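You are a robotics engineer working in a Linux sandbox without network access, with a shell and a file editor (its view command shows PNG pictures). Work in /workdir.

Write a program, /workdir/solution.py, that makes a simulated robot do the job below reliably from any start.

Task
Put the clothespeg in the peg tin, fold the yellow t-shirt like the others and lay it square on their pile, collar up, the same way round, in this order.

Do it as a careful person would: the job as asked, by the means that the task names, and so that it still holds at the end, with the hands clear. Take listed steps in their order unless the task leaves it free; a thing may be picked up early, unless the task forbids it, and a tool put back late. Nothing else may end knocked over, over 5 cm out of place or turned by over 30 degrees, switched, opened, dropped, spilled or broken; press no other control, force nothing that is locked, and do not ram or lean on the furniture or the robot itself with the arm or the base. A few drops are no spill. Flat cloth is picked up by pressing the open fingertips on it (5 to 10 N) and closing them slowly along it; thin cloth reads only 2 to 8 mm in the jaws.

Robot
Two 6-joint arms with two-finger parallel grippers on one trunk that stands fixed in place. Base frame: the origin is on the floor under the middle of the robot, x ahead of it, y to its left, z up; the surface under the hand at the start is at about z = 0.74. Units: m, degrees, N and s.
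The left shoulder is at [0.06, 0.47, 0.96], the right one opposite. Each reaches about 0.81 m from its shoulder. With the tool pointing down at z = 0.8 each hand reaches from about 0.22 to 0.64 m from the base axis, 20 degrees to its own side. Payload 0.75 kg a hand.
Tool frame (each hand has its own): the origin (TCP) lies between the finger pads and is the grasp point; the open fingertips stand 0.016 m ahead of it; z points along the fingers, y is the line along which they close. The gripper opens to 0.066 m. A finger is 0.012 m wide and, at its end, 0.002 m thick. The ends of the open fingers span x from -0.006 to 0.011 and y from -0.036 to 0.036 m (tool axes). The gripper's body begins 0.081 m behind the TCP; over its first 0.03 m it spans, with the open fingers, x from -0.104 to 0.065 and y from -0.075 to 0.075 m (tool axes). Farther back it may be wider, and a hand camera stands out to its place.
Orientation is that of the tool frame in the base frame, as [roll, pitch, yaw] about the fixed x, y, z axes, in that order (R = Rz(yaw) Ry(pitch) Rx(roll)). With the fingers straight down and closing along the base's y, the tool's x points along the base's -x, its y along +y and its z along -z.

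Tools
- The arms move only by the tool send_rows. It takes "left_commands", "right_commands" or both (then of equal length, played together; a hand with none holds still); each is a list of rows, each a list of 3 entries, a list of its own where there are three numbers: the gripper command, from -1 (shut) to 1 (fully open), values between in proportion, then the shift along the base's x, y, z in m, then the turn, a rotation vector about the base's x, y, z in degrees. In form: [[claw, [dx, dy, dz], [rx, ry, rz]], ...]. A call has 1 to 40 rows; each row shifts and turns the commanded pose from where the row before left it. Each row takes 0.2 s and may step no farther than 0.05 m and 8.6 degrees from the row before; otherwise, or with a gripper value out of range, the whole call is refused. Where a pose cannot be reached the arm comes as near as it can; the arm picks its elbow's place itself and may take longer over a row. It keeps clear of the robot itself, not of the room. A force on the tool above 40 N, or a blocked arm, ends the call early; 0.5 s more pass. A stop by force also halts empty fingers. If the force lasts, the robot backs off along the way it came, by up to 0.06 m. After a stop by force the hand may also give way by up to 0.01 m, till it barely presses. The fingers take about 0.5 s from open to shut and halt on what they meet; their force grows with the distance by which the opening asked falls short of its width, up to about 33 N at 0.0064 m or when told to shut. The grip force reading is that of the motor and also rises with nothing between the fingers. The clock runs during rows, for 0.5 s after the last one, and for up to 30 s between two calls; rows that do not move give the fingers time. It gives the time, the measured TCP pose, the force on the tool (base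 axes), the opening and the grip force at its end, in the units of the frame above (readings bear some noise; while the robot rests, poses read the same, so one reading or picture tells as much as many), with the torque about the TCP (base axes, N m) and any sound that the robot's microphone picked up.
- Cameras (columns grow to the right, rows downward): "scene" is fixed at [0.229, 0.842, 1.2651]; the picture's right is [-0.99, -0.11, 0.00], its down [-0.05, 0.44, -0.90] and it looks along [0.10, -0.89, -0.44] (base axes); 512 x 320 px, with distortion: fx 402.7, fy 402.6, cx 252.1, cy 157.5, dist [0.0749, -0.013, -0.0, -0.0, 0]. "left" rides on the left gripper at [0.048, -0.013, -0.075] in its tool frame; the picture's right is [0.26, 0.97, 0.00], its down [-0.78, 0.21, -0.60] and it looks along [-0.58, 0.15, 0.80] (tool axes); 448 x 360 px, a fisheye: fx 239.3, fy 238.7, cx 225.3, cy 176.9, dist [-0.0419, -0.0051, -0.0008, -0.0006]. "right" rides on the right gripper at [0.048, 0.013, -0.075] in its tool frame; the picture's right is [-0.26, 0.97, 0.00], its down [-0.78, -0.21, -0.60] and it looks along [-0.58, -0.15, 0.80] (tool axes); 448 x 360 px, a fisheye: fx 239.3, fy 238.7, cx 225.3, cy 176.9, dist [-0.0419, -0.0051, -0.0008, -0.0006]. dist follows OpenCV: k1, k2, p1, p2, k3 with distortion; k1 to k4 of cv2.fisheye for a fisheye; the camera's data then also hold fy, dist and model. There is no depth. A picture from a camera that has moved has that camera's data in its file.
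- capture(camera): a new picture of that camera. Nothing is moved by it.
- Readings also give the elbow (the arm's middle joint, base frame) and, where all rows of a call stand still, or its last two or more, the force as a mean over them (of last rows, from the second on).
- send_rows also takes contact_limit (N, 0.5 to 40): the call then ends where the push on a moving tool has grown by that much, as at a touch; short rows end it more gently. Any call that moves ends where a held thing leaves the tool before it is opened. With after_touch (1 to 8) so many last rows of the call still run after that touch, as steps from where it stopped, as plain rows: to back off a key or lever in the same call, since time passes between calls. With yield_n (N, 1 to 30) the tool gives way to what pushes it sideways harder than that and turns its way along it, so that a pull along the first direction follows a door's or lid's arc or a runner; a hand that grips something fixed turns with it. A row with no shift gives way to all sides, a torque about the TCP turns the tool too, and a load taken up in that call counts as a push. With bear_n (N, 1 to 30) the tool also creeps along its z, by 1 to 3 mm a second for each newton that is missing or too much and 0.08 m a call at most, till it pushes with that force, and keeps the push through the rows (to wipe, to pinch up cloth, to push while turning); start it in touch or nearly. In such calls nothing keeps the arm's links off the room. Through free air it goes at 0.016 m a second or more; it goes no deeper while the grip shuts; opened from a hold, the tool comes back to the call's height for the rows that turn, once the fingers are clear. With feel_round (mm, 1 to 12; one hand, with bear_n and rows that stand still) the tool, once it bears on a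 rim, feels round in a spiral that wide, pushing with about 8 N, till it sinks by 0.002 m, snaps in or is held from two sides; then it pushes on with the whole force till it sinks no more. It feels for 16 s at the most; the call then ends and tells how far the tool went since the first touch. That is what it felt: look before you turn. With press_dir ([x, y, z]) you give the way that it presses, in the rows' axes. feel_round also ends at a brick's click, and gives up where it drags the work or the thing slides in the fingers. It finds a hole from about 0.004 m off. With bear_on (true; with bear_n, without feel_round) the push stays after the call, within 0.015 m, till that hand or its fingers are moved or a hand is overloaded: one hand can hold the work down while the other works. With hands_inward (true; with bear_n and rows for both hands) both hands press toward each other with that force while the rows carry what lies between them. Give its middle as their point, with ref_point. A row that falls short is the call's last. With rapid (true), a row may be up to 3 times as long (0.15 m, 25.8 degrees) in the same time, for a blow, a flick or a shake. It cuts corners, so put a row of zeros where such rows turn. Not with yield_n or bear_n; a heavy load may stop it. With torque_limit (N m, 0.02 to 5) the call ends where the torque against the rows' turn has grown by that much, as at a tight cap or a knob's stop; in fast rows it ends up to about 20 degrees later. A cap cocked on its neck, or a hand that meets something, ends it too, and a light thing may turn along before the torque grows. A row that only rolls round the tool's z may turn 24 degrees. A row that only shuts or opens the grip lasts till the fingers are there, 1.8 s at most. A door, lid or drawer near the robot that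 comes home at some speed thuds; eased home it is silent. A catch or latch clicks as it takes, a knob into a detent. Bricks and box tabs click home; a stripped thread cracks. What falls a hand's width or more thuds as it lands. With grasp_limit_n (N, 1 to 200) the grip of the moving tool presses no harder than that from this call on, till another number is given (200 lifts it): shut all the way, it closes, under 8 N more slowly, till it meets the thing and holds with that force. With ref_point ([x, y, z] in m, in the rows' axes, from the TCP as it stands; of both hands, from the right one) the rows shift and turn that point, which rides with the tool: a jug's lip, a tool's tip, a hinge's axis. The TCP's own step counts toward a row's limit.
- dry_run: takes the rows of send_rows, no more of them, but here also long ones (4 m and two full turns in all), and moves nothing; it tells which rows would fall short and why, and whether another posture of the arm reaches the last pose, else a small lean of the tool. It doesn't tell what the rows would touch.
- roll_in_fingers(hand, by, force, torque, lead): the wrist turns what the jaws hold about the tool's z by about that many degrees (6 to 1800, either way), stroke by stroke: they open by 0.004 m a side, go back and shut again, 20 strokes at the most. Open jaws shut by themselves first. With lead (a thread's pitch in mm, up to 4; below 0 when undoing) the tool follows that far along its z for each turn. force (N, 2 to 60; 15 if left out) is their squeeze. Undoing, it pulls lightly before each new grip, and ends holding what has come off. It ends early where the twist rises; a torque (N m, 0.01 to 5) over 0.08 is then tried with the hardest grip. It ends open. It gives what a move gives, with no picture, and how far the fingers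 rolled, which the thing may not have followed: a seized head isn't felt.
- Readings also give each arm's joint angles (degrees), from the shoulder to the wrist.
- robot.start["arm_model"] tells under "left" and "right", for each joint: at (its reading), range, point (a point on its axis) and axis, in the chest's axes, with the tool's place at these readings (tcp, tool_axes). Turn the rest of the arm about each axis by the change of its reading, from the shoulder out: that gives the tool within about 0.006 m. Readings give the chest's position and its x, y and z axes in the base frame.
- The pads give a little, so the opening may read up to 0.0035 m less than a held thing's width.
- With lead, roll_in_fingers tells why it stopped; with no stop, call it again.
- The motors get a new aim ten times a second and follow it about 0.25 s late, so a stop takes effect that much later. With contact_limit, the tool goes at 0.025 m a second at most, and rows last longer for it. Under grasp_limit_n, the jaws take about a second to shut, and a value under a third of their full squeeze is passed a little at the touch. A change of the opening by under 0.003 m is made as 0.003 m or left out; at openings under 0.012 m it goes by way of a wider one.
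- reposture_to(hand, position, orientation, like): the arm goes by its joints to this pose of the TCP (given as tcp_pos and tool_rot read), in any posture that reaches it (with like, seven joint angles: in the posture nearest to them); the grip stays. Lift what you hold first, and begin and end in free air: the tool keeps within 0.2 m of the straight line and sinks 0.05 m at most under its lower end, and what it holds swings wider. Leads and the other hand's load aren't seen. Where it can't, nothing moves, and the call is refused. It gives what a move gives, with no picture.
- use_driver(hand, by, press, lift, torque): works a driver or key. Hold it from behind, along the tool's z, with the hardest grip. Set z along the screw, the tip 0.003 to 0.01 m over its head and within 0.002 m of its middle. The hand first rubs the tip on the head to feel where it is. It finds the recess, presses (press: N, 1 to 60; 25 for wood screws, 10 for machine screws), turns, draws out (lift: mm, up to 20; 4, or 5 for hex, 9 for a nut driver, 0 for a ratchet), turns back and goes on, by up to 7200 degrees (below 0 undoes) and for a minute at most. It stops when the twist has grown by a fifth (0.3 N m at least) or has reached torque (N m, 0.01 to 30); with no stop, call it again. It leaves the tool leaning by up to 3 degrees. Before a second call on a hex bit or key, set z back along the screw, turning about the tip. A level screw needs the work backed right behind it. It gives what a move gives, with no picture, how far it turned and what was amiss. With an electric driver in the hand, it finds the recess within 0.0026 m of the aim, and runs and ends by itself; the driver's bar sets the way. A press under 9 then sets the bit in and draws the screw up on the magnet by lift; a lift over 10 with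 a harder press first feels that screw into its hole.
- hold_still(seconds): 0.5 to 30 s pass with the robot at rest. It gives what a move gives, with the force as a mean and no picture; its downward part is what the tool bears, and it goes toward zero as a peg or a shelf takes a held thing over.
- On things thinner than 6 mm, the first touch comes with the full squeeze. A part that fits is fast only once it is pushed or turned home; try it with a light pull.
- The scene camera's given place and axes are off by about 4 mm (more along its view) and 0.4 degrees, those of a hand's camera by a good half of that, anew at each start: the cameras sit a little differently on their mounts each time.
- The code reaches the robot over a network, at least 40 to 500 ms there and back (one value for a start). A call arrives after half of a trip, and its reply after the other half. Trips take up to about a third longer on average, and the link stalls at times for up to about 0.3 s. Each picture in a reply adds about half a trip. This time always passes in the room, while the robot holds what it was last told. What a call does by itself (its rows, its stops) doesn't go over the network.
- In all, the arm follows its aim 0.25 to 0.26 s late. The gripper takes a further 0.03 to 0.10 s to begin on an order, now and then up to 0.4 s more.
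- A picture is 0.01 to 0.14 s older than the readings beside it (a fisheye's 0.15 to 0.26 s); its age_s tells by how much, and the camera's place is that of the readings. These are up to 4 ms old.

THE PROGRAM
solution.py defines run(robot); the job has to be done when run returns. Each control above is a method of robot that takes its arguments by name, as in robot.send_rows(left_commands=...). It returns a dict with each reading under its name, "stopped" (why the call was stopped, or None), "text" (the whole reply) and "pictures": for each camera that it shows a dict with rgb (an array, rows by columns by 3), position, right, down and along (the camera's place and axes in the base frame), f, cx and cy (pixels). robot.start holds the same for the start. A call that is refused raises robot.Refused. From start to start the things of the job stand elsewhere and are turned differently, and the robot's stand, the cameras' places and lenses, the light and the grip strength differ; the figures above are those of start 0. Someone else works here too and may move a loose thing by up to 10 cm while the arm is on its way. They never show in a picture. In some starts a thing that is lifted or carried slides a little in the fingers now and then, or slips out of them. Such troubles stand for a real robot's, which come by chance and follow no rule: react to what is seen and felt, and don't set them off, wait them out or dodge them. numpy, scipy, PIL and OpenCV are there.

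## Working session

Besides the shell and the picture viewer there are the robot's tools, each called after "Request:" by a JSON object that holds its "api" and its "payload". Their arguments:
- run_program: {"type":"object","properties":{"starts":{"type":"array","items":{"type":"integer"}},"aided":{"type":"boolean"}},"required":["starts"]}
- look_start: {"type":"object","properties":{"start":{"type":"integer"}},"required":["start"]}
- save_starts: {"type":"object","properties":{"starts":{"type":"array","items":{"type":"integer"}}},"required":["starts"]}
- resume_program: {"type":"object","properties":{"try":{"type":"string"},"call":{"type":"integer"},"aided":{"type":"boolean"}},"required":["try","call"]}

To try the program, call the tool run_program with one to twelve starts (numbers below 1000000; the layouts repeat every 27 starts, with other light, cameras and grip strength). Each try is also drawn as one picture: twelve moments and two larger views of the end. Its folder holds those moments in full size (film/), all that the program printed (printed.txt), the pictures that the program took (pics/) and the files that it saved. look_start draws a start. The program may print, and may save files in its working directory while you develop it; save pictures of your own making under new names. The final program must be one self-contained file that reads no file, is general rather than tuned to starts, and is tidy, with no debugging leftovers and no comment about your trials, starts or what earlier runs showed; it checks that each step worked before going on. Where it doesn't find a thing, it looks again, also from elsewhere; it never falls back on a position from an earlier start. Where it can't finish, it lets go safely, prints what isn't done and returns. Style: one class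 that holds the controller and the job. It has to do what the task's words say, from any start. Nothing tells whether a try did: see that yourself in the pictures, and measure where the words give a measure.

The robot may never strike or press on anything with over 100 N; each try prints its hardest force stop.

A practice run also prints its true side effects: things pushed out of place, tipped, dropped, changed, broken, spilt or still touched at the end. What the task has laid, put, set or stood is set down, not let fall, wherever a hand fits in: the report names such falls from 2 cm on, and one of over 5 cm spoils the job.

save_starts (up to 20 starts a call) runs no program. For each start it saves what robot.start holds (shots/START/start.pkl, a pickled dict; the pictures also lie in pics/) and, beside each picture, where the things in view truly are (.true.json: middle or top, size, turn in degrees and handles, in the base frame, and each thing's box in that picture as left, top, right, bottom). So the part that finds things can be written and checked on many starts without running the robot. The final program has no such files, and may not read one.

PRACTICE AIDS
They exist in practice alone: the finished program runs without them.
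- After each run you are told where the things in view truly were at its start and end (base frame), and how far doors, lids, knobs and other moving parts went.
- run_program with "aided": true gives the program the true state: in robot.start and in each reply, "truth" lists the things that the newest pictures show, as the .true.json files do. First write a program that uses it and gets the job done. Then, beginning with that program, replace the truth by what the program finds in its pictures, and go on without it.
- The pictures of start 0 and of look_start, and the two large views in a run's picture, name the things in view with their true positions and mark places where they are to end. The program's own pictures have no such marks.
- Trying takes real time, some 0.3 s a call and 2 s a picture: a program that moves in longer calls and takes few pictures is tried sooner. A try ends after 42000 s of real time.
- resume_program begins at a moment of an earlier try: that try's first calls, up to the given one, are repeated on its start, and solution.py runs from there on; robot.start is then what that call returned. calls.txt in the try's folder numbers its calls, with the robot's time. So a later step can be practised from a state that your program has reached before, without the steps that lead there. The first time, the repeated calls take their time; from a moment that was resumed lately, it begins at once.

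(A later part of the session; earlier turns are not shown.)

```bash
cd /workdir/dev; cat pinchlog.py; python pinchlog.py 023 | cut -c1-200 | head -120
```

```text
import sys,re,glob,ast
import numpy as np
rows=[]
for run in sys.argv[1:]:
  for f in sorted(glob.glob(f'/workdir/runs/{run}*/log.txt')):
    seq=[]
    for l in open(f):
        if '> pinch' in l: seq=[]; rows.append((f.split('/')[3],seq))
        m=re.match(r'#(\d+) (\S*)\.pinch ',l)
        if m: seq.append((int(m[1]),m[2],'stopped' in l,{h:(ast.literal_eval(p),ast.literal_eval(e),int(le),ast.literal_eval(F),float(w)) for h,p,e,le,F,w in re.findall(r'\| ([lr]) (\[.*?\]) e(\[.*?\]) lean (\d+) F(\[.*?\]) w([\d.]+)',l)}))
out=[]
for run,seq in rows:
    if len(seq)<2: continue
    for h in seq[1][3]:
        a,b=seq[0][3][h],seq[1][3][h]; w=seq[2][3][h][4] if len(seq)>2 and h in seq[2][3] else -1
        r=np.hypot(a[0][0]-0.06,a[0][1]-(0.47 if h=='l' else -0.47))
        out.append((seq[0][1],b[1][2]-a[1][2],'%s #%d %s r%.2f lean%d hover%d z%.3f d%d F%d w%.1f>%.1f %s'%(run[4:],seq[1][0],h,r,b[2],a[1][2],b[0][2]+b[1][2]/1000,b[1][2]-a[1][2],b[3][2],b[4],w,'STOP'*seq[1][2])))
for kind in sorted(set(o[0] for o in out)):
    print(kind)
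    for o in sorted(o for o in out if o[0]==kind): print('  ',o[2])
halve
   start40 #186 r r0.47 lean1 hover12 z0.757 d-2 F4 w0.0>-1.0 
   start49 #172 r r0.48 lean2 hover14 z0.759 d-2 F4 w2.7>2.7 
   start40 #206 r r0.47 lean2 hover10 z0.758 d1 F5 w0.0>-1.0 
   start40 #227 r r0.47 lean1 hover10 z0.758 d1 F3 w0.0>-1.0 
   start49 #172 l r0.41 lean2 hover13 z0.762 d2 F5 w2.0>2.0 
   start40 #186 l r0.41 lean2 hover7 z0.758 d4 F13 w3.8>-1.0 
   start53 #140 r r0.48 lean1 hover7 z0.758 d4 F9 w5.0>2.2 
   start30 #203 l r0.44 lean2 hover5 z0.757 d5 F13 w4.0>3.6 
   start40 #206 l r0.42 lean2 hover6 z0.758 d5 F10 w4.0>-1.0 
   start40 #227 l r0.41 lean1 hover6 z0.758 d5 F12 w3.6>-1.0 
   start53 #140 l r0.40 lean1 hover5 z0.758 d6 F14 w5.0>4.5 
   start30 #203 r r0.51 lean1 hover0 z0.760 d13 F12 w4.0>3.6 
lay_flat
   start35 #248 l r0.57 lean0 hover12 z0.759 d0 F3 w1.7>0.0 
   start35 #238 l r0.57 lean0 hover11 z0.759 d1 F6 w0.0>-1.0 
   start40 #196 r r0.47 lean2 hover10 z0.758 d1 F5 w0.0>-1.0 
   start40 #216 r r0.48 lean1 hover10 z0.758 d1 F4 w1.7>0.0 
   start49 #157 l r0.54 lean3 hover12 z0.760 d1 F7 w3.1>2.1 
   start49 #157 r r0.58 lean1 hover8 z0.757 d2 F6 w2.2>2.1 
   start40 #171 r r0.58 lean1 hover6 z0.757 d4 F6 w2.1>2.1 
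   start40 #196 l r0.42 lean2 hover6 z0.758 d5 F10 w3.2>-1.0 
   start40 #216 l r0.42 lean1 hover6 z0.758 d5 F10 w3.4>2.9 
   start41 #236 r r0.61 lean8 hover9 z0.761 d5 F7 w4.3>-1.0 
   start41 #246 r r0.62 lean9 hover6 z0.760 d7 F5 w1.6>1.5 
   start30 #188 l r0.50 lean1 hover3 z0.758 d8 F12 w3.6>2.2 
   start41 #246 l r0.51 lean1 hover1 z0.756 d8 F13 w3.6>1.6 
   start41 #236 l r0.51 lean1 hover0 z0.756 d9 F14 w0.0>-1.0 
   start35 #116 r r0.63 lean14 hover2 z0.759 d10 F8 w4.0>2.1 
   start40 #171 l r0.54 lean1 hover2 z0.759 d10 F10 w2.3>2.3 
   start35 #158 r r0.67 lean26 hover4 z0.760 d11 F11 w4.2>2.1 
   start30 #188 r r0.62 lean10 hover3 z0.762 d12 F13 w6.1>2.9 
   start35 #248 r r0.63 lean12 hover0 z0.759 d12 F11 w5.0>4.0 
   start35 #238 r r0.63 lean13 hover0 z0.760 d13 F11 w2.3>-1.0 
   start35 #116 l r0.57 lean1 hover-2 z0.759 d14 F12 w4.2>3.6 
   start35 #158 l r0.63 lean21 hover-2 z0.758 d14 F12 w3.8>3.4 
   start53 #125 l r0.61 lean14 hover-1 z0.760 d14 F10 w3.6>3.6 
   start53 #125 r r0.64 lean16 hover-1 z0.760 d15 F11 w3.1>2.9 
open_out
   start49 #139 r r0.51 lean1 hover10 z0.755 d-1 F6 w3.4>3.4 
   start35 #269 l r0.54 lean1 hover10 z0.756 d0 F4 w4.2>4.2 
   start40 #125 r r0.54 lean2 hover8 z0.756 d2 F10 w4.8>4.2 
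   start40 #152 r r0.59 lean2 hover7 z0.756 d3 F8 w3.8>3.8 
   start40 #88 r r0.56 lean2 hover7 z0.757 d4 F6 w5.3>4.4 
   start40 #97 l r0.47 lean1 hover7 z0.757 d4 F9 w3.2>2.7 
   start41 #97 l r0.44 lean1 hover5 z0.756 d5 F13 w4.6>3.6 
   start30 #142 l r0.54 lean1 hover3 z0.756 d7 F7 w4.3>4.0 
   start30 #170 l r0.51 lean1 hover3 z0.756 d7 F10 w2.9>2.5 
   start53 #70 r r0.55 lean1 hover5 z0.758 d7 F10 w8.5>4.8 
   start30 #104 l r0.56 lean1 hover3 z0.757 d8 F12 w7.6>3.2 
   start35 #221 r r0.61 lean9 hover3 z0.757 d8 F16 w4.2>3.4 
   start41 #193 l r0.47 lean1 hover3 z0.757 d8 F15 w8.3>4.3 
   start41 #271 l r0.54 lean2 hover0 z0.754 d8 F16 w25.2>3.2 
   start35 #88 r r0.61 lean9 hover2 z0.757 d9 F10 w5.3>5.3 
   start41 #126 l r0.46 lean1 hover3 z0.758 d9 F16 w9.9>4.8 
   start41 #153 r r0.57 lean1 hover5 z0.760 d9 F12 w3.2>2.9 
   start53 #107 l r0.46 lean2 hover3 z0.758 d9 F15 w5.3>5.0 
   start30 #113 r r0.57 lean1 hover4 z0.760 d10 F13 w4.0>4.0 
   start35 #183 r r0.60 lean4 hover2 z0.758 d10 F9 w2.3>2.1 
   start41 #219 l r0.50 lean2 hover0 z0.756 d10 F14 w8.9>5.3 
   start53 #79 l r0.49 lean1 hover2 z0.758 d10 F11 w5.5>4.3 
   start41 #88 r r0.56 lean1 hover3 z0.760 d11 F9 w3.2>3.2 
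   start30 #95 r r0.62 lean12 hover2 z0.760 d12 F13 w6.5>6.1 
   start49 #110 l r0.45 lean2 hover-1 z0.758 d13 F19 w2.9>2.8 
   start35 #141 r r0.66 lean33 hover1 z0.759 d14 F12 w4.2>4.0 
   start49 #88 r r0.67 lean38 hover1 z0.759 d15 F1 w15.8>-1.0 STOP
   start35 #97 l r0.58 lean2 hover-3 z0.759 d16 F12 w4.8>4.2 
take_end
   start35 #212 l r0.62 lean10 hover10 z0.758 d2 F7 w3.6>3.6 
   start41 #184 r r0.63 lean17 hover9 z0.759 d5 F11 w3.2>3.0 
   start41 #262 r r0.49 lean1 hover10 z0.761 d5 F6 w2.2>2.2 
   start49 #101 r r0.65 lean29 hover10 z0.759 d5 F6 w3.6>3.6 
   start49 #130 l r0.59 lean2 hover9 z0.760 d5 F9 w3.4>3.2 
   start30 #161 r r0.60 lean8 hover4 z0.757 d7 F16 w4.0>3.2 
   start41 #210 r r0.60 lean8 hover7 z0.760 d7 F16 w3.2>2.7 
   start40 #116 l r0.60 lean5 hover3 z0.757 d8 F11 w4.2>4.2 
   start30 #133 r r0.62 lean18 hover3 z0.758 d10 F19 w5.4>4.0 
   start41 #117 r r0.62 lean15 hover4 z0.759 d10 F21 w6.3>2.4 
   start35 #260 r r0.64 lean16 hover0 z0.756 d11 F7 w3.6>3.6 
   start41 #144 l r0.60 lean7 hover0 z0.757 d11 F13 w4.0>3.9 
   start53 #98 r r0.60 lean9 hover1 z0.758 d11 F13 w5.2>4.3 
   start35 #132 l r0.48 lean2 hover0 z0.758 d12 F16 w4.2>3.6 
   start35 #174 l r0.47 lean2 hover0 z0.758 d12 F13 w4.4>4.2 
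   start40 #143 l r0.62 lean12 hover1 z0.759 d12 F10 w3.8>3.6 
   start35 #201 l r0.62 lean8 hover-2 z0.759 d15 F2 w30.7>-1.0 STOP
   start41 #173 r r0.63 lean16 hover2 z0.762 d15 F3 w24.4>-1.0 STOP
take_halved
   start49 #238 l r0.42 lean17 hover12 z0.763 d5 F9 w6.3>6.2 
   start49 #238 r r0.59 lean2 hover7 z0.760 d6 F7 w7.0>6.4 
   start30 #280 l r0.44 lean15 hover5 z0.761 d9 F19 w6.1>5.8 
   start53 #215 l r0.42 lean17 hover5 z0.761 d10 F17 w6.9>6.3 
   start53 #215 r r0.59 lean1 hover2 z0.761 d12 F12 w8.4>7.6 
   start30 #280 r r0.60 lean4 hover1 z0.762 d14 F12 w5.0>5.0 
```

```bash
cd /workdir/dev; cat steps.py; python steps.py 023_start35 023_start40 023_start41 | cut -c1-220 | head -150; cat lies.py; cat v3.py
```

```text
import sys,re
for run in sys.argv[1:]:
    print('==',run); last=''
    for l in open(f'/workdir/runs/{run}/log.txt'):
        m=re.match(r'#(\d+) .*?\[([\d.]+) s',l)
        if m: last='#%s t=%.0f'%(m[1],float(m[2]))
        s=l.strip()
        if re.match(r'> (advance)',s): print(); print(last,end=' ')
        elif re.match(r'> (lift_heap|take_end|open_out|lay_flat|halve|fetch_pile|drape|lay_aside|take_halved|make_room|grasp_peg|verify)',s): print(s.split()[1]+(s.split()[-1][:-1] if s.startswith('> halve') else ''),end=' ')
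        elif s.startswith('> push'): print('p',end='')
        elif s.startswith('> trail'): print('t',end=' ')
        elif s.startswith('read_lie'): print('ov'+re.search(r'overlap=([\d.]+)',s)[1][:4],end=' ')
        elif s.startswith('find_shoulders None'): print('noSh',end=' ')
        elif s.startswith('lies_open'): print('open='+s.split()[1][0],end=' ')
        elif s.startswith('= shoulder_hold None'): print('noHold',end=' ')
        elif s.startswith('!'):
            if s.split(' ',2)[2]!=globals().get('e') or last!=globals().get('el'): print('[%s %s %s]'%(last.split()[0],s.split()[1],s.split(' ',2)[2][:42]),end=' ')
            e=s.split(' ',2)[2]; el=last
    print('\nend',last)
== 023_start35
grasp_peg grasp_peg make_room 
#66 t=131 lift_heap open_out t t 
#107 t=210 ov0.80 lay_flat 
#122 t=242 ov0.77 noSh take_end open_out t 
#149 t=294 ov0.86 lay_flat 
#164 t=325 ov0.69 take_end open_out t 
#191 t=376 ov0.87 noSh take_end [#201 pinch a move ended early (stopped in row 4 (left] 
#202 t=396 ov0.88 noSh take_end open_out t 
#229 t=448 ov0.75 lay_flat [#238 pinch a pinch came up empty] 
#239 t=467 ov0.81 open=F lay_flat [#249 pinch a pinch came up empty] 
#250 t=488 ov0.75 open=F take_end open_out t 
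end #278 t=542
== 023_start40
grasp_peg grasp_peg make_room 
#66 t=95 lift_heap open_out t t 
#106 t=153 ov0.68 take_end open_out t 
#133 t=193 ov0.90 noSh take_end open_out t 
#162 t=237 ov0.91 lay_flat 
#177 t=261 ov0.92 open=T halve90 [#186 pinch a pinch came up empty] 
#187 t=276 ov0.93 lay_flat [#196 pinch a pinch came up empty] 
#197 t=290 ov0.91 open=T halve90 [#206 pinch a pinch came up empty] 
#207 t=305 ov0.91 lay_flat [#217 pinch a pinch came up empty] 
#218 t=320 ov0.92 open=T halve90 [#227 pinch a pinch came up empty] 
end #227 t=333
== 023_start41
grasp_peg grasp_peg make_room 
#66 t=100 lift_heap open_out t t 
#107 t=159 ov0.85 noSh take_end open_out t 
#134 t=198 ov0.68 take_end open_out t 
#163 t=240 ov0.90 noSh take_end [#173 pinch a move ended early (stopped in row 4 (righ] 
#174 t=255 ov0.91 noSh take_end open_out t 
#200 t=296 ov0.91 noSh take_end open_out t 
#227 t=342 ov0.83 lay_flat [#236 pinch a pinch came up empty] 
#237 t=355 ov0.83 open=F lay_flat 
#252 t=380 ov0.75 open=F take_end open_out t 
#278 t=419 [#279 advance a move ended early (out of reach)] 
end #280 t=423
"""top views of every look_down with the reading"""
from v3 import *
import re
def groups(run):
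    G=[]
    for f in sorted(glob.glob(f'/workdir/runs/{run}/cap*.pkl')):
        m=re.match(r'cap(\d+)_([a-z]+)_(.*)\.pkl',f.split('/')[-1]); n,tag=int(m[1]),m[3]
        if tag=='advance':
            if G and n-G[-1][-1]<=2: G[-1].append(n)
            else: G.append([n])
    return G
def show(run,which=None,res=0.0021):
    out=[]; G=groups(run); J=job_at(run,G[0][0])
    for ns in (G[1:] if which is None else [g for g in G if any(abs(g[0]-w)<=3 for w in which)]):
        P=load(run,ns); t=P[-1].truth.get('yellow t-shirt',{}); m=J.shirt_in(P); lie=read_lie(m); sh=find_shoulders(lie)
        V=View(P,z=TABLE+0.006,xr=(0.22,0.82),yr=(-0.28,0.42),res=res).text('%s %d %.2f ov%.2f'%(run[4:],ns[0],t.get('lies_open',0),lie.overlap))
        V.poly(lying_at(dense(SHIRT,0.02),lie.frame,lie.crease),(0,0,255))
        for i,c in enumerate(t.get('own_corners',[])): V.dot(c,(255,0,0) if i<2 else (0,0,255),2)
        if 'neck' in t: V.dot(t['neck'],(0,0,0),2)
        if sh:
            for s in sh.spots: V.dot(s,(0,160,0),3)
        out.append(V)
    return out
if __name__=='__main__':
    ims=[]
    for a in sys.argv[1:]:
        run,_,w=a.partition(':'); ims+=show(run,[int(x) for x in w.split(',')] if w else None)
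    sheet(ims,4)
import sys,glob,pickle,time; sys.path.insert(0,'/workdir/dev')
from job import *
def load(run,lo,hi=None):
    out=[]
    for f in sorted(glob.glob(f'/workdir/runs/{run}/cap*.pkl')):
        n=int(f.split('/cap')[1][:3])
        if (n in lo) if hi is None else lo<=n<=hi:
            c=pickle.load(open(f,'rb')); J=Folder.__new__(Folder); J.error=c['error']; J.mount=c['mount']; p=J.adopt(c['cam'],c['pic']); p.n=n; p.truth=c['truth']; p.tag=c['tag']; out.append(p)
    return out
def job_at(run,n=None):
    fs=sorted(glob.glob(f'/workdir/runs/{run}/*.sav')); f=[f for f in fs if n is None or int(f.split('/')[-1][:3])<=n] or fs[:1]
    S=pickle.load(open(f[-1],'rb')); J=Folder.__new__(Folder); J.__dict__.update(S['job']); J.args=S['args']; return J
class View:
    """top view: x up, y left"""
    def __init__(s,pics,z=TABLE+0.005,xr=(0.2,0.8),yr=(-0.3,0.5),res=0.0016,frame=(0,0,0)):
        s.x1,s.y1,s.res=xr[1],yr[1],res; X,Y=np.meshgrid(np.arange(xr[1],xr[0],-res),np.arange(yr[1],yr[0],-res),indexing='ij'); s.G=np.stack([X,Y],-1); P=at(placed(s.G,frame),z); acc=0; W=1e-12
        for p in pics:
            p.colours=p.colours or colours(p); uv=project(p,P).astype(np.float32); r=lambda im: cv2.remap(np.asarray(im,np.float32),uv[...,0],uv[...,1],cv2.INTER_LINEAR)
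            v=P-p.position; d=length(v); w=((r(p.colours['clear'])>0.99)+1e-4)*(r(np.ones(p.rgb.shape[:2]))>0.99)*(v@p.R[:,2]>0.3*d)*(v[...,2]**6/d**8)**2
            acc=acc+w[...,None]*r(p.rgb); W=W+w
        s.im=np.ascontiguousarray(np.clip(acc/W[...,None]*1.15,0,255).astype(np.uint8)[...,::-1])
    def px(s,p): return int(round((s.y1-p[1])/s.res)),int(round((s.x1-p[0])/s.res))
    def poly(s,P,c=(0,0,255),closed=True): cv2.polylines(s.im,[np.array([s.px(p) for p in P],np.int32)],closed,c,1,cv2.LINE_AA); return s
    def dot(s,p,c=(255,0,0),r=3): cv2.circle(s.im,s.px(p),r,c,-1); return s
    def mask(s,m,c=(255,255,255)):
        M=lookup(m.astype(np.float32),s.G)>0.5; s.im[M&~ndimage.binary_erosion(M)]=c; return s
    def text(s,t,y=16): cv2.putText(s.im,t,(4,y),0,0.5,(255,255,255),1,cv2.LINE_AA); return s
def sheet(ims,cols=3,name='m'):
    ims=[getattr(i,'im',i) for i in ims]; h=max(i.shape[0] for i in ims); w=max(i.shape[1] for i in ims)
    ims=[np.pad(i,((0,h-i.shape[0]+2),(0,w-i.shape[1]+2),(0,0))) for i in ims]; ims+=[0*ims[0]]*(-len(ims)%cols)
    cv2.imwrite(f'/workdir/dev/out/{name}.png',np.vstack([np.hstack(ims[i:i+cols]) for i in range(0,len(ims),cols)]))
def raw(p):
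    im=np.ascontiguousarray(p.rgb[...,::-1]); cv2.putText(im,'%d %s'%(p.n,p.tag[-22:]),(4,16),0,0.5,(255,255,255),1,cv2.LINE_AA); return im
```

```bash
cd /workdir/dev; time python lies.py 023_start35 023_start41; python -c "
import cv2; print(cv2.imread('/workdir/dev/out/m.png').shape)"
```

```text
(1440, 1344, 3)
real	0m26.954s
user	0m25.932s
sys	0m0.976s
```

View /workdir/dev/out/m.png

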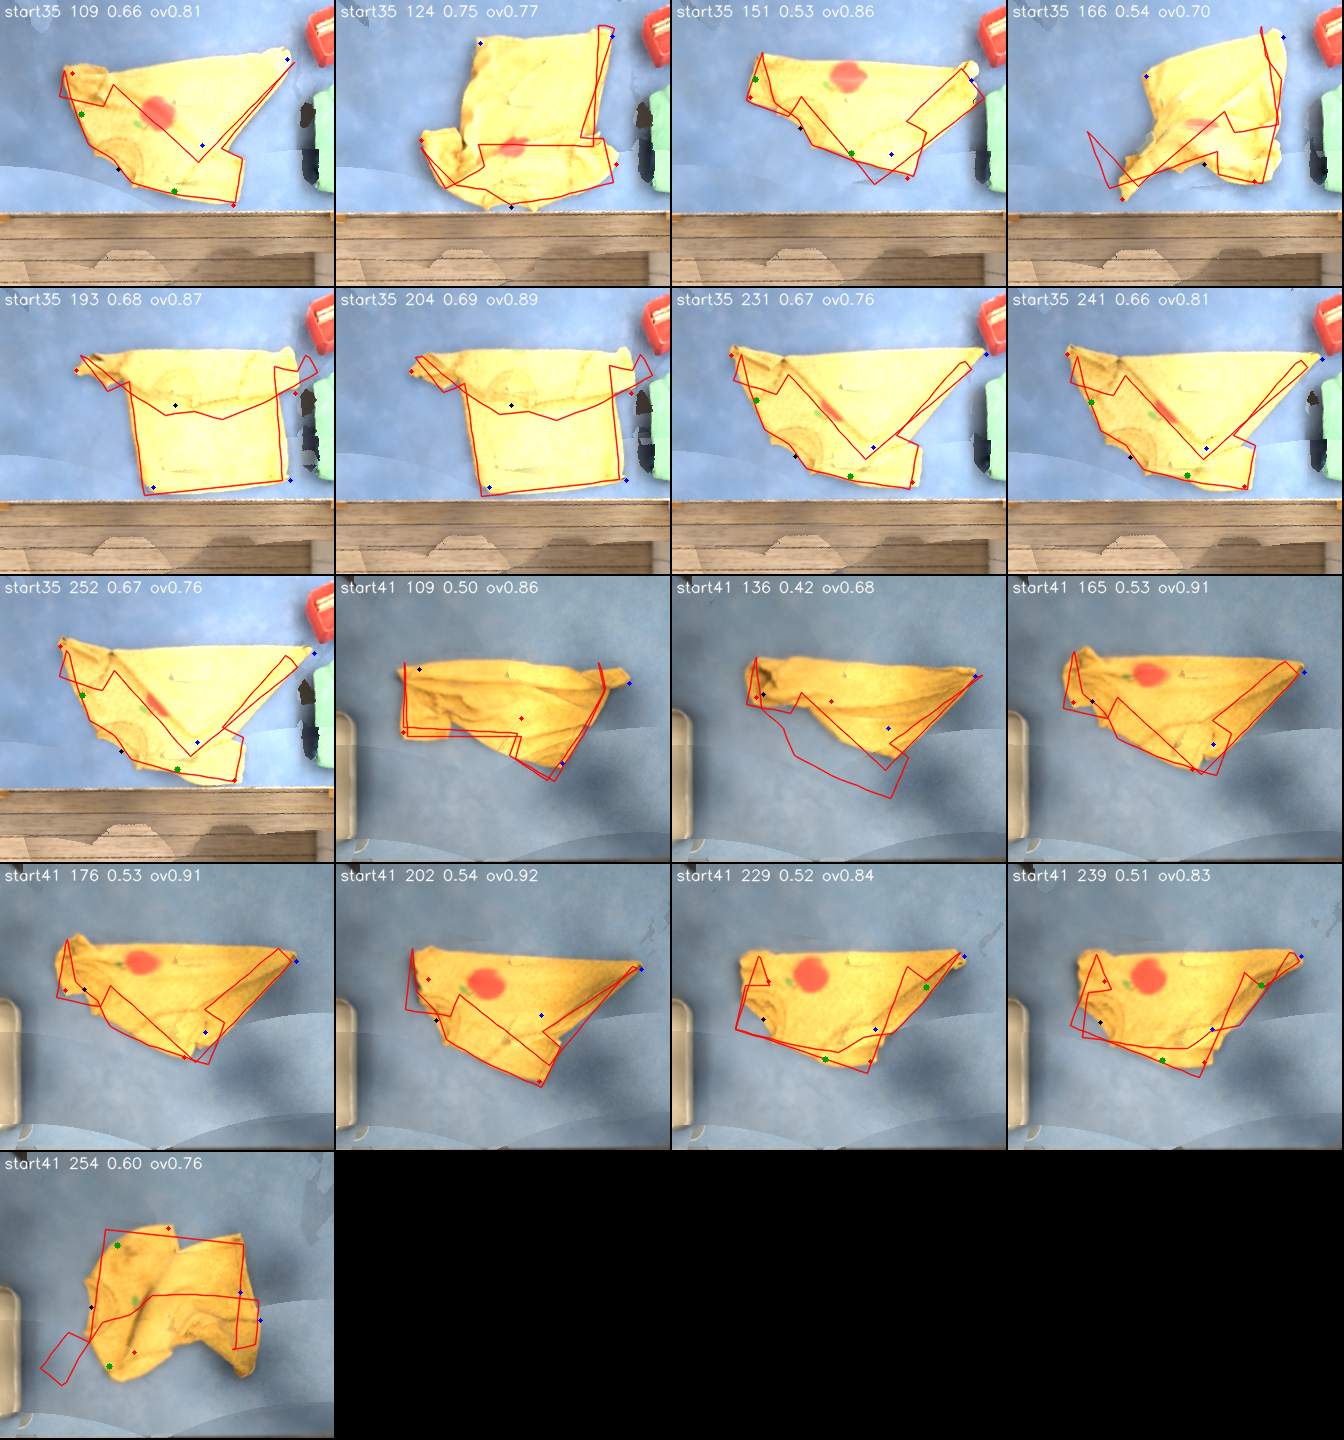

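```bash
cd /workdir/runs; grep -h -i "out of reach\|stopped" 0{1,2}*/log.txt | grep "^#" | sed -e 's/| [lr] \[/\n      &/g' | cut -c1-420 | tail -50
```

```text
#68 stow_peg.deliver_peg [93.9 s,17 rows,real 7/293] stopped in row 5 (right hand): the held thing left the tool; the commanded pose is now the measured one 
      | r [0.632,-0.364,0.829] e[-204,276,9] lean 1 F[-2,-1,0] w0.0 stopped in row 5 (right hand): the held thing left the tool; the commanded pose is now the measured one
#155 return_pile.push [243.7 s,14 rows,real 11/757] stopped in row 8 (left hand): the force on the tool passed its limit at 40 N (the readings are from after the stop); the commanded pose is now the measured one 
      | l [0.502,0.015,0.885] e[34,26,-131] lean 27 F[-4,3,1] w65.9 stops so far: 1, the hardest at 40 N stopped in row 8 (left hand): the force on the tool passed its limit at 40 N (the readings are from after the stop); the commanded pose is now the measured one
#203 return_pile.push [397.8 s,4 rows,real 73/1757] stopped in row 4 (right hand): the force on the tool passed its limit at 40 N (the readings are from after the stop); the commanded pose is now the measured one 
      | r [0.405,-0.161,0.75] e[36,-64,9] lean 31 F[-4,2,2] w65.3 stops so far: 1, the hardest at 40 N stopped in row 4 (right hand): the force on the tool passed its limit at 40 N (the readings are from after the stop); the commanded pose is now the measured one
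#295 return_pile.push [571.1 s,4 rows,real 33/3069] stopped in row 4 (right hand): the force on the tool passed its limit at 40 N (the readings are from after the stop); the commanded pose is now the measured one 
      | r [0.386,-0.382,0.748] e[-10,39,10] lean 29 F[1,1,-1] w65.6 stops so far: 2, the hardest at 40 N stopped in row 4 (right hand): the force on the tool passed its limit at 40 N (the readings are from after the stop); the commanded pose is now the measured one
#309 return_pile.push [600.8 s,4 rows,real 4/3245] stopped in row 4 (right hand): the force on the tool passed its limit at 41 N (the readings are from after the stop); the commanded pose is now the measured one 
      | r [0.369,-0.421,0.751] e[-21,71,8] lean 28 F[-1,-2,1] w65.6 stops so far: 3, the hardest at 41 N stopped in row 4 (right hand): the force on the tool passed its limit at 41 N (the readings are from after the stop); the commanded pose is now the measured one
#316 return_pile.push [616.2 s,4 rows,real 18/3299] stopped in row 4 (right hand): the force on the tool passed its limit at 40 N (the readings are from after the stop); the commanded pose is now the measured one 
      | r [0.375,-0.432,0.752] e[-9,41,3] lean 30 F[-1,-2,2] w65.5 stops so far: 4, the hardest at 41 N stopped in row 4 (right hand): the force on the tool passed its limit at 40 N (the readings are from after the stop); the commanded pose is now the measured one
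#201 take_end.pinch [394.3 s,5 rows,real 20/5000] stopped in row 4 (left hand): the force on the tool passed its limit at 45 N (the readings are from after the stop); the commanded pose is now the measured one 
      | l [0.642,0.249,0.746] e[-4,-2,13] lean 8 F[6,-3,2] w30.7 stops so far: 1, the hardest at 45 N stopped in row 4 (left hand): the force on the tool passed its limit at 45 N (the readings are from after the stop); the commanded pose is now the measured one
#173 take_end.pinch [253.6 s,5 rows,real 19/3237] stopped in row 4 (right hand): the force on the tool passed its limit at 48 N (the readings are from after the stop); the commanded pose is now the measured one 
      | r [0.625,-0.185,0.745] e[-4,3,17] lean 16 F[8,4,3] w24.4 stops so far: 1, the hardest at 48 N stopped in row 4 (right hand): the force on the tool passed its limit at 48 N (the readings are from after the stop); the commanded pose is now the measured one
#279 advance [421.2 s,9 rows,real 9/6214]  
      | l [0.37,0.24,1.12] e[5,-6,-9] lean 1 F[2,-1,0] w66.0 
      | r [0.37,-0.1,1.12] e[21,-2,-11] lean 1 F[-2,-1,-2] w66.0 right hand out of reach, approached as far as the arm can: row 9 (row 9: the arm is stretched; short by 0.019 m and 3.0 degrees) stops so far: 1, the hardest at 48 N
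#88 open_out.pinch [140.9 s,5 rows,real 38/1152] stopped in row 4 (right hand): the force on the tool passed its limit at 40 N (the readings are from after the stop); the commanded pose is now the measured one 
      | r [0.463,0.062,0.743] e[-9,1,16] lean 38 F[-2,-1,1] w15.8 stops so far: 1, the hardest at 40 N stopped in row 4 (right hand): the force on the tool passed its limit at 40 N (the readings are from after the stop); the commanded pose is now the measured one
#119 advance [196.3 s,10 rows,real 11/2134]  
      | l [0.37,0.24,1.12] e[5,0,-15] lean 2 F[0,1,-3] w65.9 
      | r [0.37,-0.1,1.12] e[15,1,-6] lean 1 F[2,1,0] w65.7 right hand out of reach, approached as far as the arm can: row 10 (row 10: the arm is stretched; short by 0.013 m and 1.0 degrees) stops so far: 1, the hardest at 40 N
#298 return_pile.push [499.3 s,6 rows,real 7/5693]  
      | l [0.34,0.42,1.04] e[-2,-2,7] lean 2 F[1,0,0] w65.9 
      | r [0.243,-0.076,0.774] e[-12,2,37] lean 28 F[0,2,2] w65.9 right hand out of reach, approached as far as the arm can: row 6 (row 6: the arm would meet the robot's body; short by 0.027 m and 2.0 degrees) stops so far: 1, the hardest at 40 N
```

```bash
cd /workdir/dev; cat > offs.py <<'E'
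import sys,re,glob,ast
import numpy as np
for f in sorted(glob.glob(f'/workdir/runs/{sys.argv[1]}*/log.txt')):
    T={}
    for l in open(f):
        m=re.match(r'#(\d+) (\S*) ',l)
        if not m: continue
        for h,p,e in re.findall(r'\| ([lr]) (\[.*?\]) e(\[.*?\])',l):
            T.setdefault((m[2],h),[]).append(ast.literal_eval(e))
    print(f.split('/')[3])
    for tag in sys.argv[2:]:
        print('   %-16s'%tag,*[(h,np.mean(T[tag,h],0).round().astype(int).tolist(),len(T[tag,h])) for h in 'lr' if (tag,h) in T])
E
python offs.py 023 take_stock advance; grep -h "drape" /workdir/runs/023*/log.txt | grep "^#" | cut -c1-200
```

```text
023_start30
   take_stock       ('l', [2, 0, -3], 5) ('r', [2, 1, -2], 5)
   advance          ('l', [1, -1, -4], 12) ('r', [2, 2, -2], 10)
023_start35
   take_stock       ('l', [1, 0, -2], 5) ('r', [3, 2, 0], 5)
   advance          ('l', [1, 0, -2], 22) ('r', [3, 3, -2], 20)
023_start40
   take_stock       ('l', [2, 0, 0], 5) ('r', [3, 2, 0], 5)
   advance          ('l', [-1, 1, -2], 20) ('r', [1, 2, 1], 18)
023_start41
   take_stock       ('l', [1, 0, -3], 5) ('r', [1, 1, -1], 5)
   advance          ('l', [0, -3, -6], 21) ('r', [4, 1, 0], 19)
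023_start49
   take_stock       ('l', [2, 0, -2], 5) ('r', [1, 1, -2], 5)
   advance          ('l', [-1, -2, -1], 13) ('r', [1, -1, 4], 11)
023_start53
   take_stock       ('l', [1, 0, -3], 5) ('r', [3, 2, -2], 5)
   advance          ('l', [0, 0, -3], 10) ('r', [2, 0, -3], 8)
#284 drape.hoist [489.7 s,11 rows,real 123/5736]  | l [0.342,-0.129,1.147] e[5,-2,-10] lean 51 F[-4,6,-4] w5.8 | r [0.396,-0.283,1.153] e[7,7,0] lean 1 F[5,4,3] w4.7
#286 finish.drape [492.9 s,8 rows,real 99/5854]  | l [0.474,-0.086,0.98] e[-2,-1,-11] lean 39 F[-6,7,-2] w5.8 | r [0.528,-0.237,0.984] e[-7,5,-2] lean 1 F[-6,-3,-2] w4.7
#287 finish.drape [494.1 s,1 rows,real 36/5890]  | l [0.492,-0.079,0.969] e[-3,-2,-5] lean 41 F[0,-1,1] w5.8 | r [0.547,-0.231,0.964] e[-6,4,-1] lean 1 F[-7,-3,-2] w4.7
#288 finish.drape [496.5 s,7 rows,real 99/5990]  | l [0.351,-0.133,0.823] e[-1,2,0] lean 24 F[-1,2,2] w5.8 | r [0.403,-0.281,0.824] e[-3,2,-2] lean 1 F[3,4,-2] w4.7
#289 finish.drape [498.1 s,3 rows,real 59/6048]  | l [0.351,-0.133,0.903] e[-1,1,-23] lean 24 F[2,0,-2] w29.5 | r [0.403,-0.281,0.904] e[-4,0,-8] lean 2 F[0,0,-2] w29.9
#242 drape.hoist [402.4 s,10 rows,real 83/4407]  | l [0.37,-0.098,1.147] e[-6,-1,-3] lean 49 F[-4,7,-4] w6.0 | r [0.412,-0.251,1.153] e[0,6,3] lean 2 F[6,5,4] w6.4 stops so far: 1, the hardest at 40 N
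#244 finish.drape [405.4 s,8 rows,real 119/4535]  | l [0.505,-0.064,0.98] e[-8,0,-4] lean 41 F[-7,6,-1] w6.0 | r [0.547,-0.215,0.984] e[-7,3,3] lean 2 F[-10,-3,-4] w6.4 stops so far: 1, the hardest at
#245 finish.drape [406.7 s,1 rows,real 65/4600]  | l [0.524,-0.059,0.962] e[-8,-1,2] lean 43 F[-3,1,0] w5.2 | r [0.566,-0.21,0.958] e[-6,2,7] lean 3 F[-4,-1,0] w6.4 stops so far: 1, the hardest at 40 
#246 finish.drape [409.2 s,7 rows,real 136/4736]  | l [0.379,-0.102,0.823] e[-5,1,7] lean 21 F[0,0,1] w5.0 | r [0.419,-0.249,0.824] e[-5,0,5] lean 2 F[4,4,-1] w6.4 stops so far: 1, the hardest at 40 N
#247 finish.drape [415.3 s,3 rows,real 251/4987]  | l [0.379,-0.102,0.903] e[-7,5,-17] lean 21 F[0,-2,-1] w30.1 | r [0.419,-0.249,0.904] e[-7,-4,-3] lean 3 F[0,0,-3] w30.5 stops so far: 1, the hardest
#219 drape.hoist [427.6 s,10 rows,real 149/4945]  | l [0.338,-0.115,1.147] e[0,1,-13] lean 48 F[-4,8,-4] w6.2 | r [0.368,-0.27,1.153] e[2,9,1] lean 1 F[4,4,3] w7.3
#221 finish.drape [431.0 s,8 rows,real 94/5055]  | l [0.474,-0.092,0.98] e[-7,1,-12] lean 41 F[-6,7,-2] w6.2 | r [0.506,-0.245,0.984] e[-5,3,-2] lean 1 F[-4,0,-1] w7.3
#222 finish.drape [432.2 s,1 rows,real 43/5098]  | l [0.494,-0.088,0.97] e[-6,1,-12] lean 42 F[-5,5,1] w6.2 | r [0.526,-0.241,0.964] e[-5,3,-1] lean 1 F[-6,-2,-1] w7.3
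#223 finish.drape [434.7 s,7 rows,real 117/5215]  | l [0.346,-0.121,0.823] e[1,5,-6] lean 19 F[-4,9,0] w6.2 | r [0.375,-0.269,0.824] e[0,-1,-1] lean 2 F[4,2,-2] w7.4
#224 finish.drape [442.2 s,3 rows,real 274/5489]  | l [0.346,-0.121,0.903] e[1,4,-25] lean 20 F[3,-8,-1] w30.2 | r [0.375,-0.269,0.904] e[-4,-4,-5] lean 2 F[0,0,-2] w30.4
```

```bash
cd /workdir/dev; cat pushlog.py; for r in 30 49 53; do python pushlog.py 023_start$r | cut -c1-220; done
```

```text
import sys,re,ast
import numpy as np
for run in sys.argv[1:]:
    print(run); g=None; seen=False
    for l in open(f'/workdir/runs/{run}/log.txt'):
        if 'best_push' in l:
            m=re.search(r"\('(\w+)', '(.*?)', '(.*?)'\)",l)
            if m: print('  push',*m.groups(),l.split('),')[1].split(']')[0],end=' ')
        if '> find_pile' in l: print('want',l.split('find_pile')[1].strip()[1:-1],end=' ')
        if 'true folded green' in l: g=l.split()[4:6]
        if 'true folded blue' in l and g and seen:
            b=l.split()[4:6]; G=np.array(ast.literal_eval(g[0])); B=np.array(ast.literal_eval(b[0])); a=np.radians(float(g[1])+90); d=(B-G)[:2]
            print('got',G[:2],float(g[1])+90,'blue rel',(np.array([d@[np.cos(a),np.sin(a)],d@[-np.sin(a),np.cos(a)]])*1000).round(),float(b[1])-float(g[1]),G[2],B[2]); seen=False
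        if '= find_pile' in l: seen=True
        elif '> take_stock' in l: seen=False
023_start30
want [0.466, -0.485, 3.832] got [ 0.466 -0.482] 3.0 blue rel [12. -7.] -3.0 0.771 0.75
  push right [0.494, -0.575, 93.209] [0.495, -0.446, 110.398]  np.float64(6.2) want [0.44, -0.37, 20.398] got [ 0.44  -0.348] 24.0 blue rel [10. -7.] -3.0 0.771 0.75
  push right [0.357, -0.294, 294.47] [0.38, -0.383, 314.523]  np.float64(4.6) want [0.479, -0.412, 44.523] got [ 0.478 -0.408] 45.0 blue rel [ 6. -5.] -3.0 0.771 0.75
  push right [0.578, -0.443, 135.07] [0.542, -0.387, 149.394]  np.float64(3.6) want [0.439, -0.385, 59.394] got [ 0.428 -0.367] 62.0 blue rel [ 6. -0.] -2.0 0.771 0.75
  push right [0.413, -0.494, 62.682] [0.517, -0.262, 119.978]  np.float64(2.1) want [0.425, -0.183, 119.978] got [ 0.43  -0.174] 108.0 blue rel [9. 2.] -4.0 0.771 0.75
  push right [0.509, -0.276, 108.034] [0.51, -0.263, 110.899]  np.float64(1.7) want [0.432, -0.17, 110.899] got [ 0.428 -0.167] 109.0 blue rel [7. 2.] -4.0 0.771 0.75
want [0.432, -0.173, 109.254] got [ 0.428 -0.167] 109.0 blue rel [7. 2.] -4.0 0.771 0.75
  push right [0.39, -0.065, 290.001] [0.442, -0.206, 290.001]  np.float64(7.0) want [0.481, -0.313, 110.001] got [ 0.484 -0.314] 112.0 blue rel [ 5. -1.] -4.0 0.771 0.75
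  push right [0.474, -0.196, 293.665] [0.554, -0.474, 227.775]  np.float64(5.3) want [0.448, -0.532, 47.775] got [ 0.469 -0.531] 62.0 blue rel [2. 3.] -3.0 0.771 0.75
  push right [0.379, -0.615, 61.055] [0.391, -0.55, 46.731]  np.float64(4.7) want [0.498, -0.495, 46.731] got [ 0.499 -0.488] 57.0 blue rel [1. 3.] -4.0 0.771 0.75
  push right [0.545, -0.587, 145.386] [0.44, -0.532, 119.603]  np.float64(3.8) want [0.439, -0.429, 29.603] got [ 0.441 -0.413] 28.0 blue rel [ 3. -4.] -2.0 0.771 0.75
  push right [0.442, -0.313, 297.572] [0.504, -0.398, 274.654]  np.float64(1.3) want [0.462, -0.492, 4.654] got [ 0.464 -0.491] 5.0 blue rel [8. 1.] -3.0 0.771 0.75
want [0.464, -0.494, 3.204] got [ 0.464 -0.491] 5.0 blue rel [8. 1.] -3.0 0.771 0.75
023_start49
want [0.412, -0.233, 3.433] got [ 0.412 -0.233] 2.0 blue rel [12. -6.] -2.0 0.771 0.75
  push right [0.356, -0.146, 273.256] [0.345, -0.238, 293.309]  np.float64(6.6) want [0.427, -0.301, 23.309] got [ 0.426 -0.307] 24.0 blue rel [10. -4.] -3.0 0.771 0.75
  push right [0.508, -0.371, 114.641] [0.494, -0.306, 128.965]  np.float64(5.3) want [0.399, -0.267, 38.965] got [ 0.399 -0.252] 43.0 blue rel [  5. -13.] -5.0 0.771 0.75
  push right [0.3, -0.226, 313.683] [0.351, -0.302, 333.736]  np.float64(4.0) want [0.454, -0.297, 63.736] got [ 0.453 -0.29 ] 66.0 blue rel [ 4. -2.] -4.0 0.771 0.75
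  push right [0.446, -0.414, 67.094] [0.534, -0.24, 110.066]  np.float64(2.3) want [0.457, -0.147, 110.066] got [ 0.455 -0.143] 104.0 blue rel [8. 1.] -6.0 0.771 0.75
want [0.457, -0.146, 104.882] got [ 0.455 -0.143] 104.0 blue rel [8. 1.] -6.0 0.771 0.75
  push right [0.456, -0.266, 103.596] [0.403, -0.09, 79.246]  np.float64(9.2) want [0.444, 0.018, 79.246] got [0.457 0.018] 86.0 blue rel [ 1. -6.] -4.0 0.771 0.75
  push left [0.457, 0.127, 265.237] [0.44, -0.072, 265.237]  np.float64(8.3) want [0.431, -0.186, 85.237] got [ 0.445 -0.187] 88.0 blue rel [ 1. -3.] -3.0 0.771 0.75
  push right [0.524, -0.246, 177.427] [0.472, -0.257, 165.968]  np.float64(6.4) want [0.397, -0.187, 75.968] got [ 0.386 -0.173] 73.0 blue rel [ 1. -2.] -2.0 0.771 0.75
  push right [0.307, -0.098, 341.112] [0.398, -0.112, 321.059]  np.float64(5.1) want [0.437, -0.208, 51.059] got [ 0.386 -0.173] 73.0 blue rel [ 1. -2.] -2.0 0.771 0.75
  push right [0.306, -0.098, 340.998] [0.41, -0.118, 318.08]  np.float64(5.1) want [0.444, -0.215, 48.08] got [ 0.453 -0.216] 46.0 blue rel [-2.  1.] -1.0 0.771 0.75
  push right [0.469, -0.311, 134.175] [0.385, -0.247, 111.256]  np.float64(3.7) want [0.399, -0.145, 21.256] got [ 0.399 -0.135] 22.0 blue rel [2. 0.] -1.0 0.771 0.75
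  push right [0.362, -0.041, 288.752] [0.391, -0.127, 288.752]  np.float64(3.4) want [0.42, -0.212, 18.752] got [ 0.418 -0.21 ] 16.0 blue rel [4. 5.] 1.0 0.771 0.75
  push right [0.439, -0.1, 283.507] [0.459, -0.135, 274.912]  np.float64(1.2) want [0.417, -0.229, 4.912] got [ 0.421 -0.242] 1.0 blue rel [5. 6.] 0.0 0.771 0.75
want [0.418, -0.229, -1.794] got [ 0.421 -0.242] 1.0 blue rel [5. 6.] 0.0 0.771 0.75
023_start53
want [0.383, -0.443, 5.593] got [ 0.377 -0.443] 5.0 blue rel [13. -5.] -3.0 0.771 0.75
  push right [0.438, -0.529, 95.292] [0.446, -0.45, 112.481]  np.float64(8.1) want [0.365, -0.386, 22.481] got [ 0.363 -0.371] 25.0 blue rel [10. -8.] -3.0 0.771 0.75
  push right [0.325, -0.292, 296.28] [0.418, -0.48, 296.28]  np.float64(7.1) want [0.458, -0.561, 26.28] got [ 0.457 -0.56 ] 24.0 blue rel [10. -5.] -1.0 0.771 0.75
  push right [0.545, -0.622, 114.961] [0.486, -0.476, 149.338]  np.float64(5.5) want [0.383, -0.473, 59.338] got [ 0.375 -0.455] 60.0 blue rel [7. 3.] -1.0 0.771 0.75
  push right [0.342, -0.567, 60.907] [0.465, -0.273, 103.878]  np.float64(2.5) want [0.419, -0.167, 103.878] got [ 0.415 -0.167] 100.0 blue rel [9. 5.] 0.0 0.771 0.75
want [0.421, -0.17, 100.658] got [ 0.415 -0.167] 100.0 blue rel [9. 5.] 0.0 0.771 0.75
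  push right [0.479, -0.278, 100.763] [0.488, -0.212, 115.087]  np.float64(8.3) want [0.403, -0.126, 115.087] got [ 0.399 -0.125] 107.0 blue rel [8. 2.] 0.0 0.771 0.75
  push right [0.346, -0.031, 289.151] [0.351, -0.074, 294.881]  np.float64(7.9) want [0.417, -0.169, 114.881] got [ 0.407 -0.164] 111.0 blue rel [ 6. -1.] 0.0 0.771 0.75
  push right [0.406, -0.049, 292.146] [0.469, -0.354, 220.527]  np.float64(5.3) want [0.356, -0.398, 40.527] got [ 0.361 -0.415] 56.0 blue rel [-0.  4.] -1.0 0.771 0.75
  push right [0.391, -0.3, 236.741] [0.339, -0.342, 251.065]  np.float64(8.9) want [0.34, -0.462, 71.065] got [ 0.328 -0.468] 65.0 blue rel [1. 6.] -1.0 0.771 0.75
  push right [0.319, -0.592, 65.782] [0.406, -0.447, 103.024]  np.float64(8.5) want [0.341, -0.345, 103.024] got [ 0.341 -0.335] 95.0 blue rel [7. 5.] -1.0 0.771 0.75
  push right [0.311, -0.23, 276.283] [0.309, -0.35, 292.04]  np.float64(6.7) want [0.37, -0.448, 112.04] got [ 0.368 -0.455] 98.0 blue rel [6. 7.] -1.0 0.771 0.75
  push right [0.372, -0.345, 279.826] [0.412, -0.556, 251.178]  np.float64(6.1) want [0.356, -0.658, 71.178] got [ 0.358 -0.661] 71.0 blue rel [2. 3.] -2.0 0.771 0.75
  push right [0.29, -0.76, 72.919] [0.304, -0.629, 44.271]  np.float64(4.2) want [0.413, -0.578, 44.271] got [ 0.415 -0.581] 48.0 blue rel [-1.  4.] -2.0 0.771 0.75
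  push right [0.342, -0.669, 48.793] [0.368, -0.639, 48.793]  np.float64(3.8) want [0.443, -0.553, 48.793] got [ 0.44  -0.552] 50.0 blue rel [-1.  4.] -2.0 0.771 0.75
  push right [0.481, -0.649, 141.594] [0.338, -0.535, 101.487]  np.float64(1.7) want [0.369, -0.437, 11.487] got [ 0.366 -0.434] 12.0 blue rel [5. 6.] 0.0 0.771 0.75
want [0.366, -0.431, 12.254] got [ 0.366 -0.434] 12.0 blue rel [5. 6.] 0.0 0.771 0.75
```

```bash
cd /workdir/dev; ls ../runs/023_start30/ | grep -v "^cap" | head -40; ls ../runs/023_start30/film; cat final.py; python final.py 023_start30 023_start49 023_start53
```

```text
056_make_room.sav
074_advance.sav
123_advance.sav
130_return_pile.sav
151_advance.sav
158_return_pile.sav
179_advance.sav
186_return_pile.sav
194_advance.sav
201_return_pile.sav
211_finish.sav
218_fetch_pile.sav
271_take_halved.sav
283_drape.sav
294_return_pile.sav
355_return_pile.sav
calls.txt
film
film.png
job.py
log.txt
pics
printed.txt
solution.py
00_0s.png
01_42s.png
02_74s.png
03_112s.png
04_156s.png
05_206s.png
06_255s.png
07_328s.png
08_438s.png
09_486s.png
10_548s.png
11_633s.png
"""close views of the bundle on the pile"""
from v3 import *
import re
def groups(run):
    G=[]
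    for f in sorted(glob.glob(f'/workdir/runs/{run}/cap*verify*.pkl'),key=lambda f:int(re.search(r'cap(\d+)',f)[1])):
        n=int(re.search(r'cap(\d+)',f)[1])
        if G and n-G[-1][-1]<=2: G[-1].append(n)
        else: G.append([n])
    return G
def final(run):
    ims=[]
    for ns in groups(run):
        P=load(run,ns); T=P[-1].truth
        if T: g=T['folded green t-shirt']; y=T['yellow t-shirt']; fr=np.r_[g['centre'][:2],g['yaw']+90]
        else: J=job_at(run,ns[0]); fr=J.things['pile'].frame; y={}
        V=View(P,PILE_TOP+0.018,xr=(-0.15,0.15),yr=(-0.15,0.15),res=0.3/330,frame=fr)
        V.im=(V.im/1.15).astype(np.uint8)
        V.poly(np.array([[1,1],[1,-1],[-1,-1],[-1,1]])*[0.1145,0.0945],(0,255,0))
        m=largest(survey(P,'yellow',PILE_TOP+0.015)>0.5); Q=local(MAP[m],fr); lo,hi=np.percentile(Q,[0.2,99.8],0)+[[-0.002],[0.002]]
        V.text('%s %d top %.3f'%(run,ns[0],y.get('top_z',0))).text('%.0f %.0f | %.0f %.0f fill %.2f'%(lo[0]*1e3,hi[0]*1e3,lo[1]*1e3,hi[1]*1e3,area(m)/np.prod(hi-lo)),324)
        if y:
            for c in y['corners']: V.dot(local(np.array(c[:2]),fr),(255,0,0),2)
            V.dot(local(np.array(y['neck'][:2]),fr),(0,0,0),2)
            print(run,ns[0],'corners',np.c_[(local(np.array(y['corners'])[:,:2],fr)*1000).round(),np.array(y['corners'])[:,2]*1000].astype(int).tolist(),'neck',(local(np.array(y['neck'][:2]),fr)*1000).round(),'centre',(local(np.array(y['centre'][:2]),fr)*1000).round())
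        ims+=[V]
    return ims
if __name__=='__main__':
    sheet([i for r in sys.argv[1:] for i in final(r)],4)
023_start30 292 corners [[106, -87, 788], [92, 98, 789], [-105, 78, 790], [-111, -60, 819]] neck [106.  -3.] centre [-7.  4.]
023_start30 353 corners [[92, 97, 788], [-108, 77, 790], [-113, -61, 815], [106, -88, 797]] neck [105.  -4.] centre [-9.  5.]
023_start49 250 corners [[92, -68, 791], [104, 80, 785], [-102, 87, 814], [-120, -66, 821]] neck [89.  2.] centre [-17.   8.]
023_start49 353 corners [[106, 81, 785], [-101, 91, 810], [-113, -70, 798], [95, -66, 791]] neck [91.  3.] centre [-16.  10.]
023_start53 227 corners [[107, -76, 791], [92, 81, 802], [-110, 72, 816], [-108, -76, 807]] neck [98. -2.] centre [-12.   3.]
023_start53 343 corners [[92, 85, 799], [-110, 74, 816], [-109, -73, 805], [108, -76, 790]] neck [99.  0.] centre [-11.   5.]
```

View /workdir/dev/out/m.png

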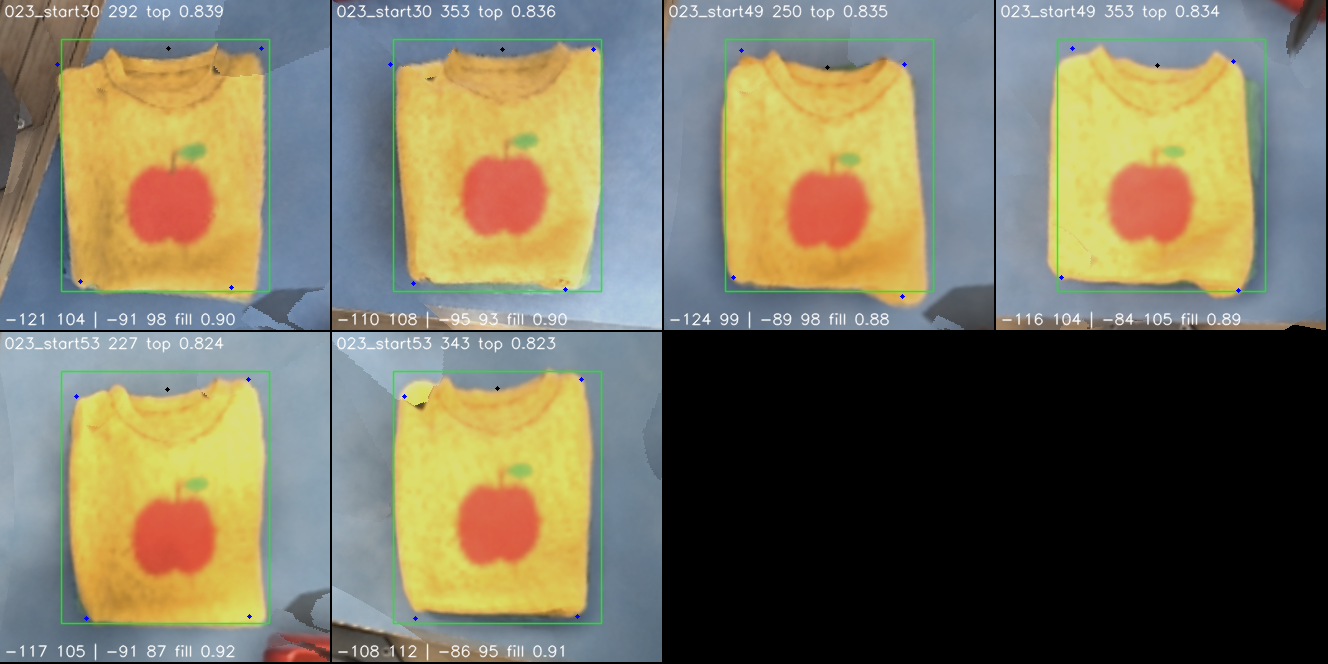

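```bash
cd /workdir/dev; python - <<'E'
import cv2, numpy as np
ims=[]
for r in (30,49,53):
    im=cv2.imread(f'/workdir/runs/023_start{r}/film.png'); print(im.shape)
    h,w=im.shape[:2]; ims.append(im[int(h*0.58):])
cv2.imwrite('out/m.png',np.vstack(ims))
E
```

```text
(1000, 1280, 3)
(1000, 1280, 3)
(1000, 1280, 3)
```

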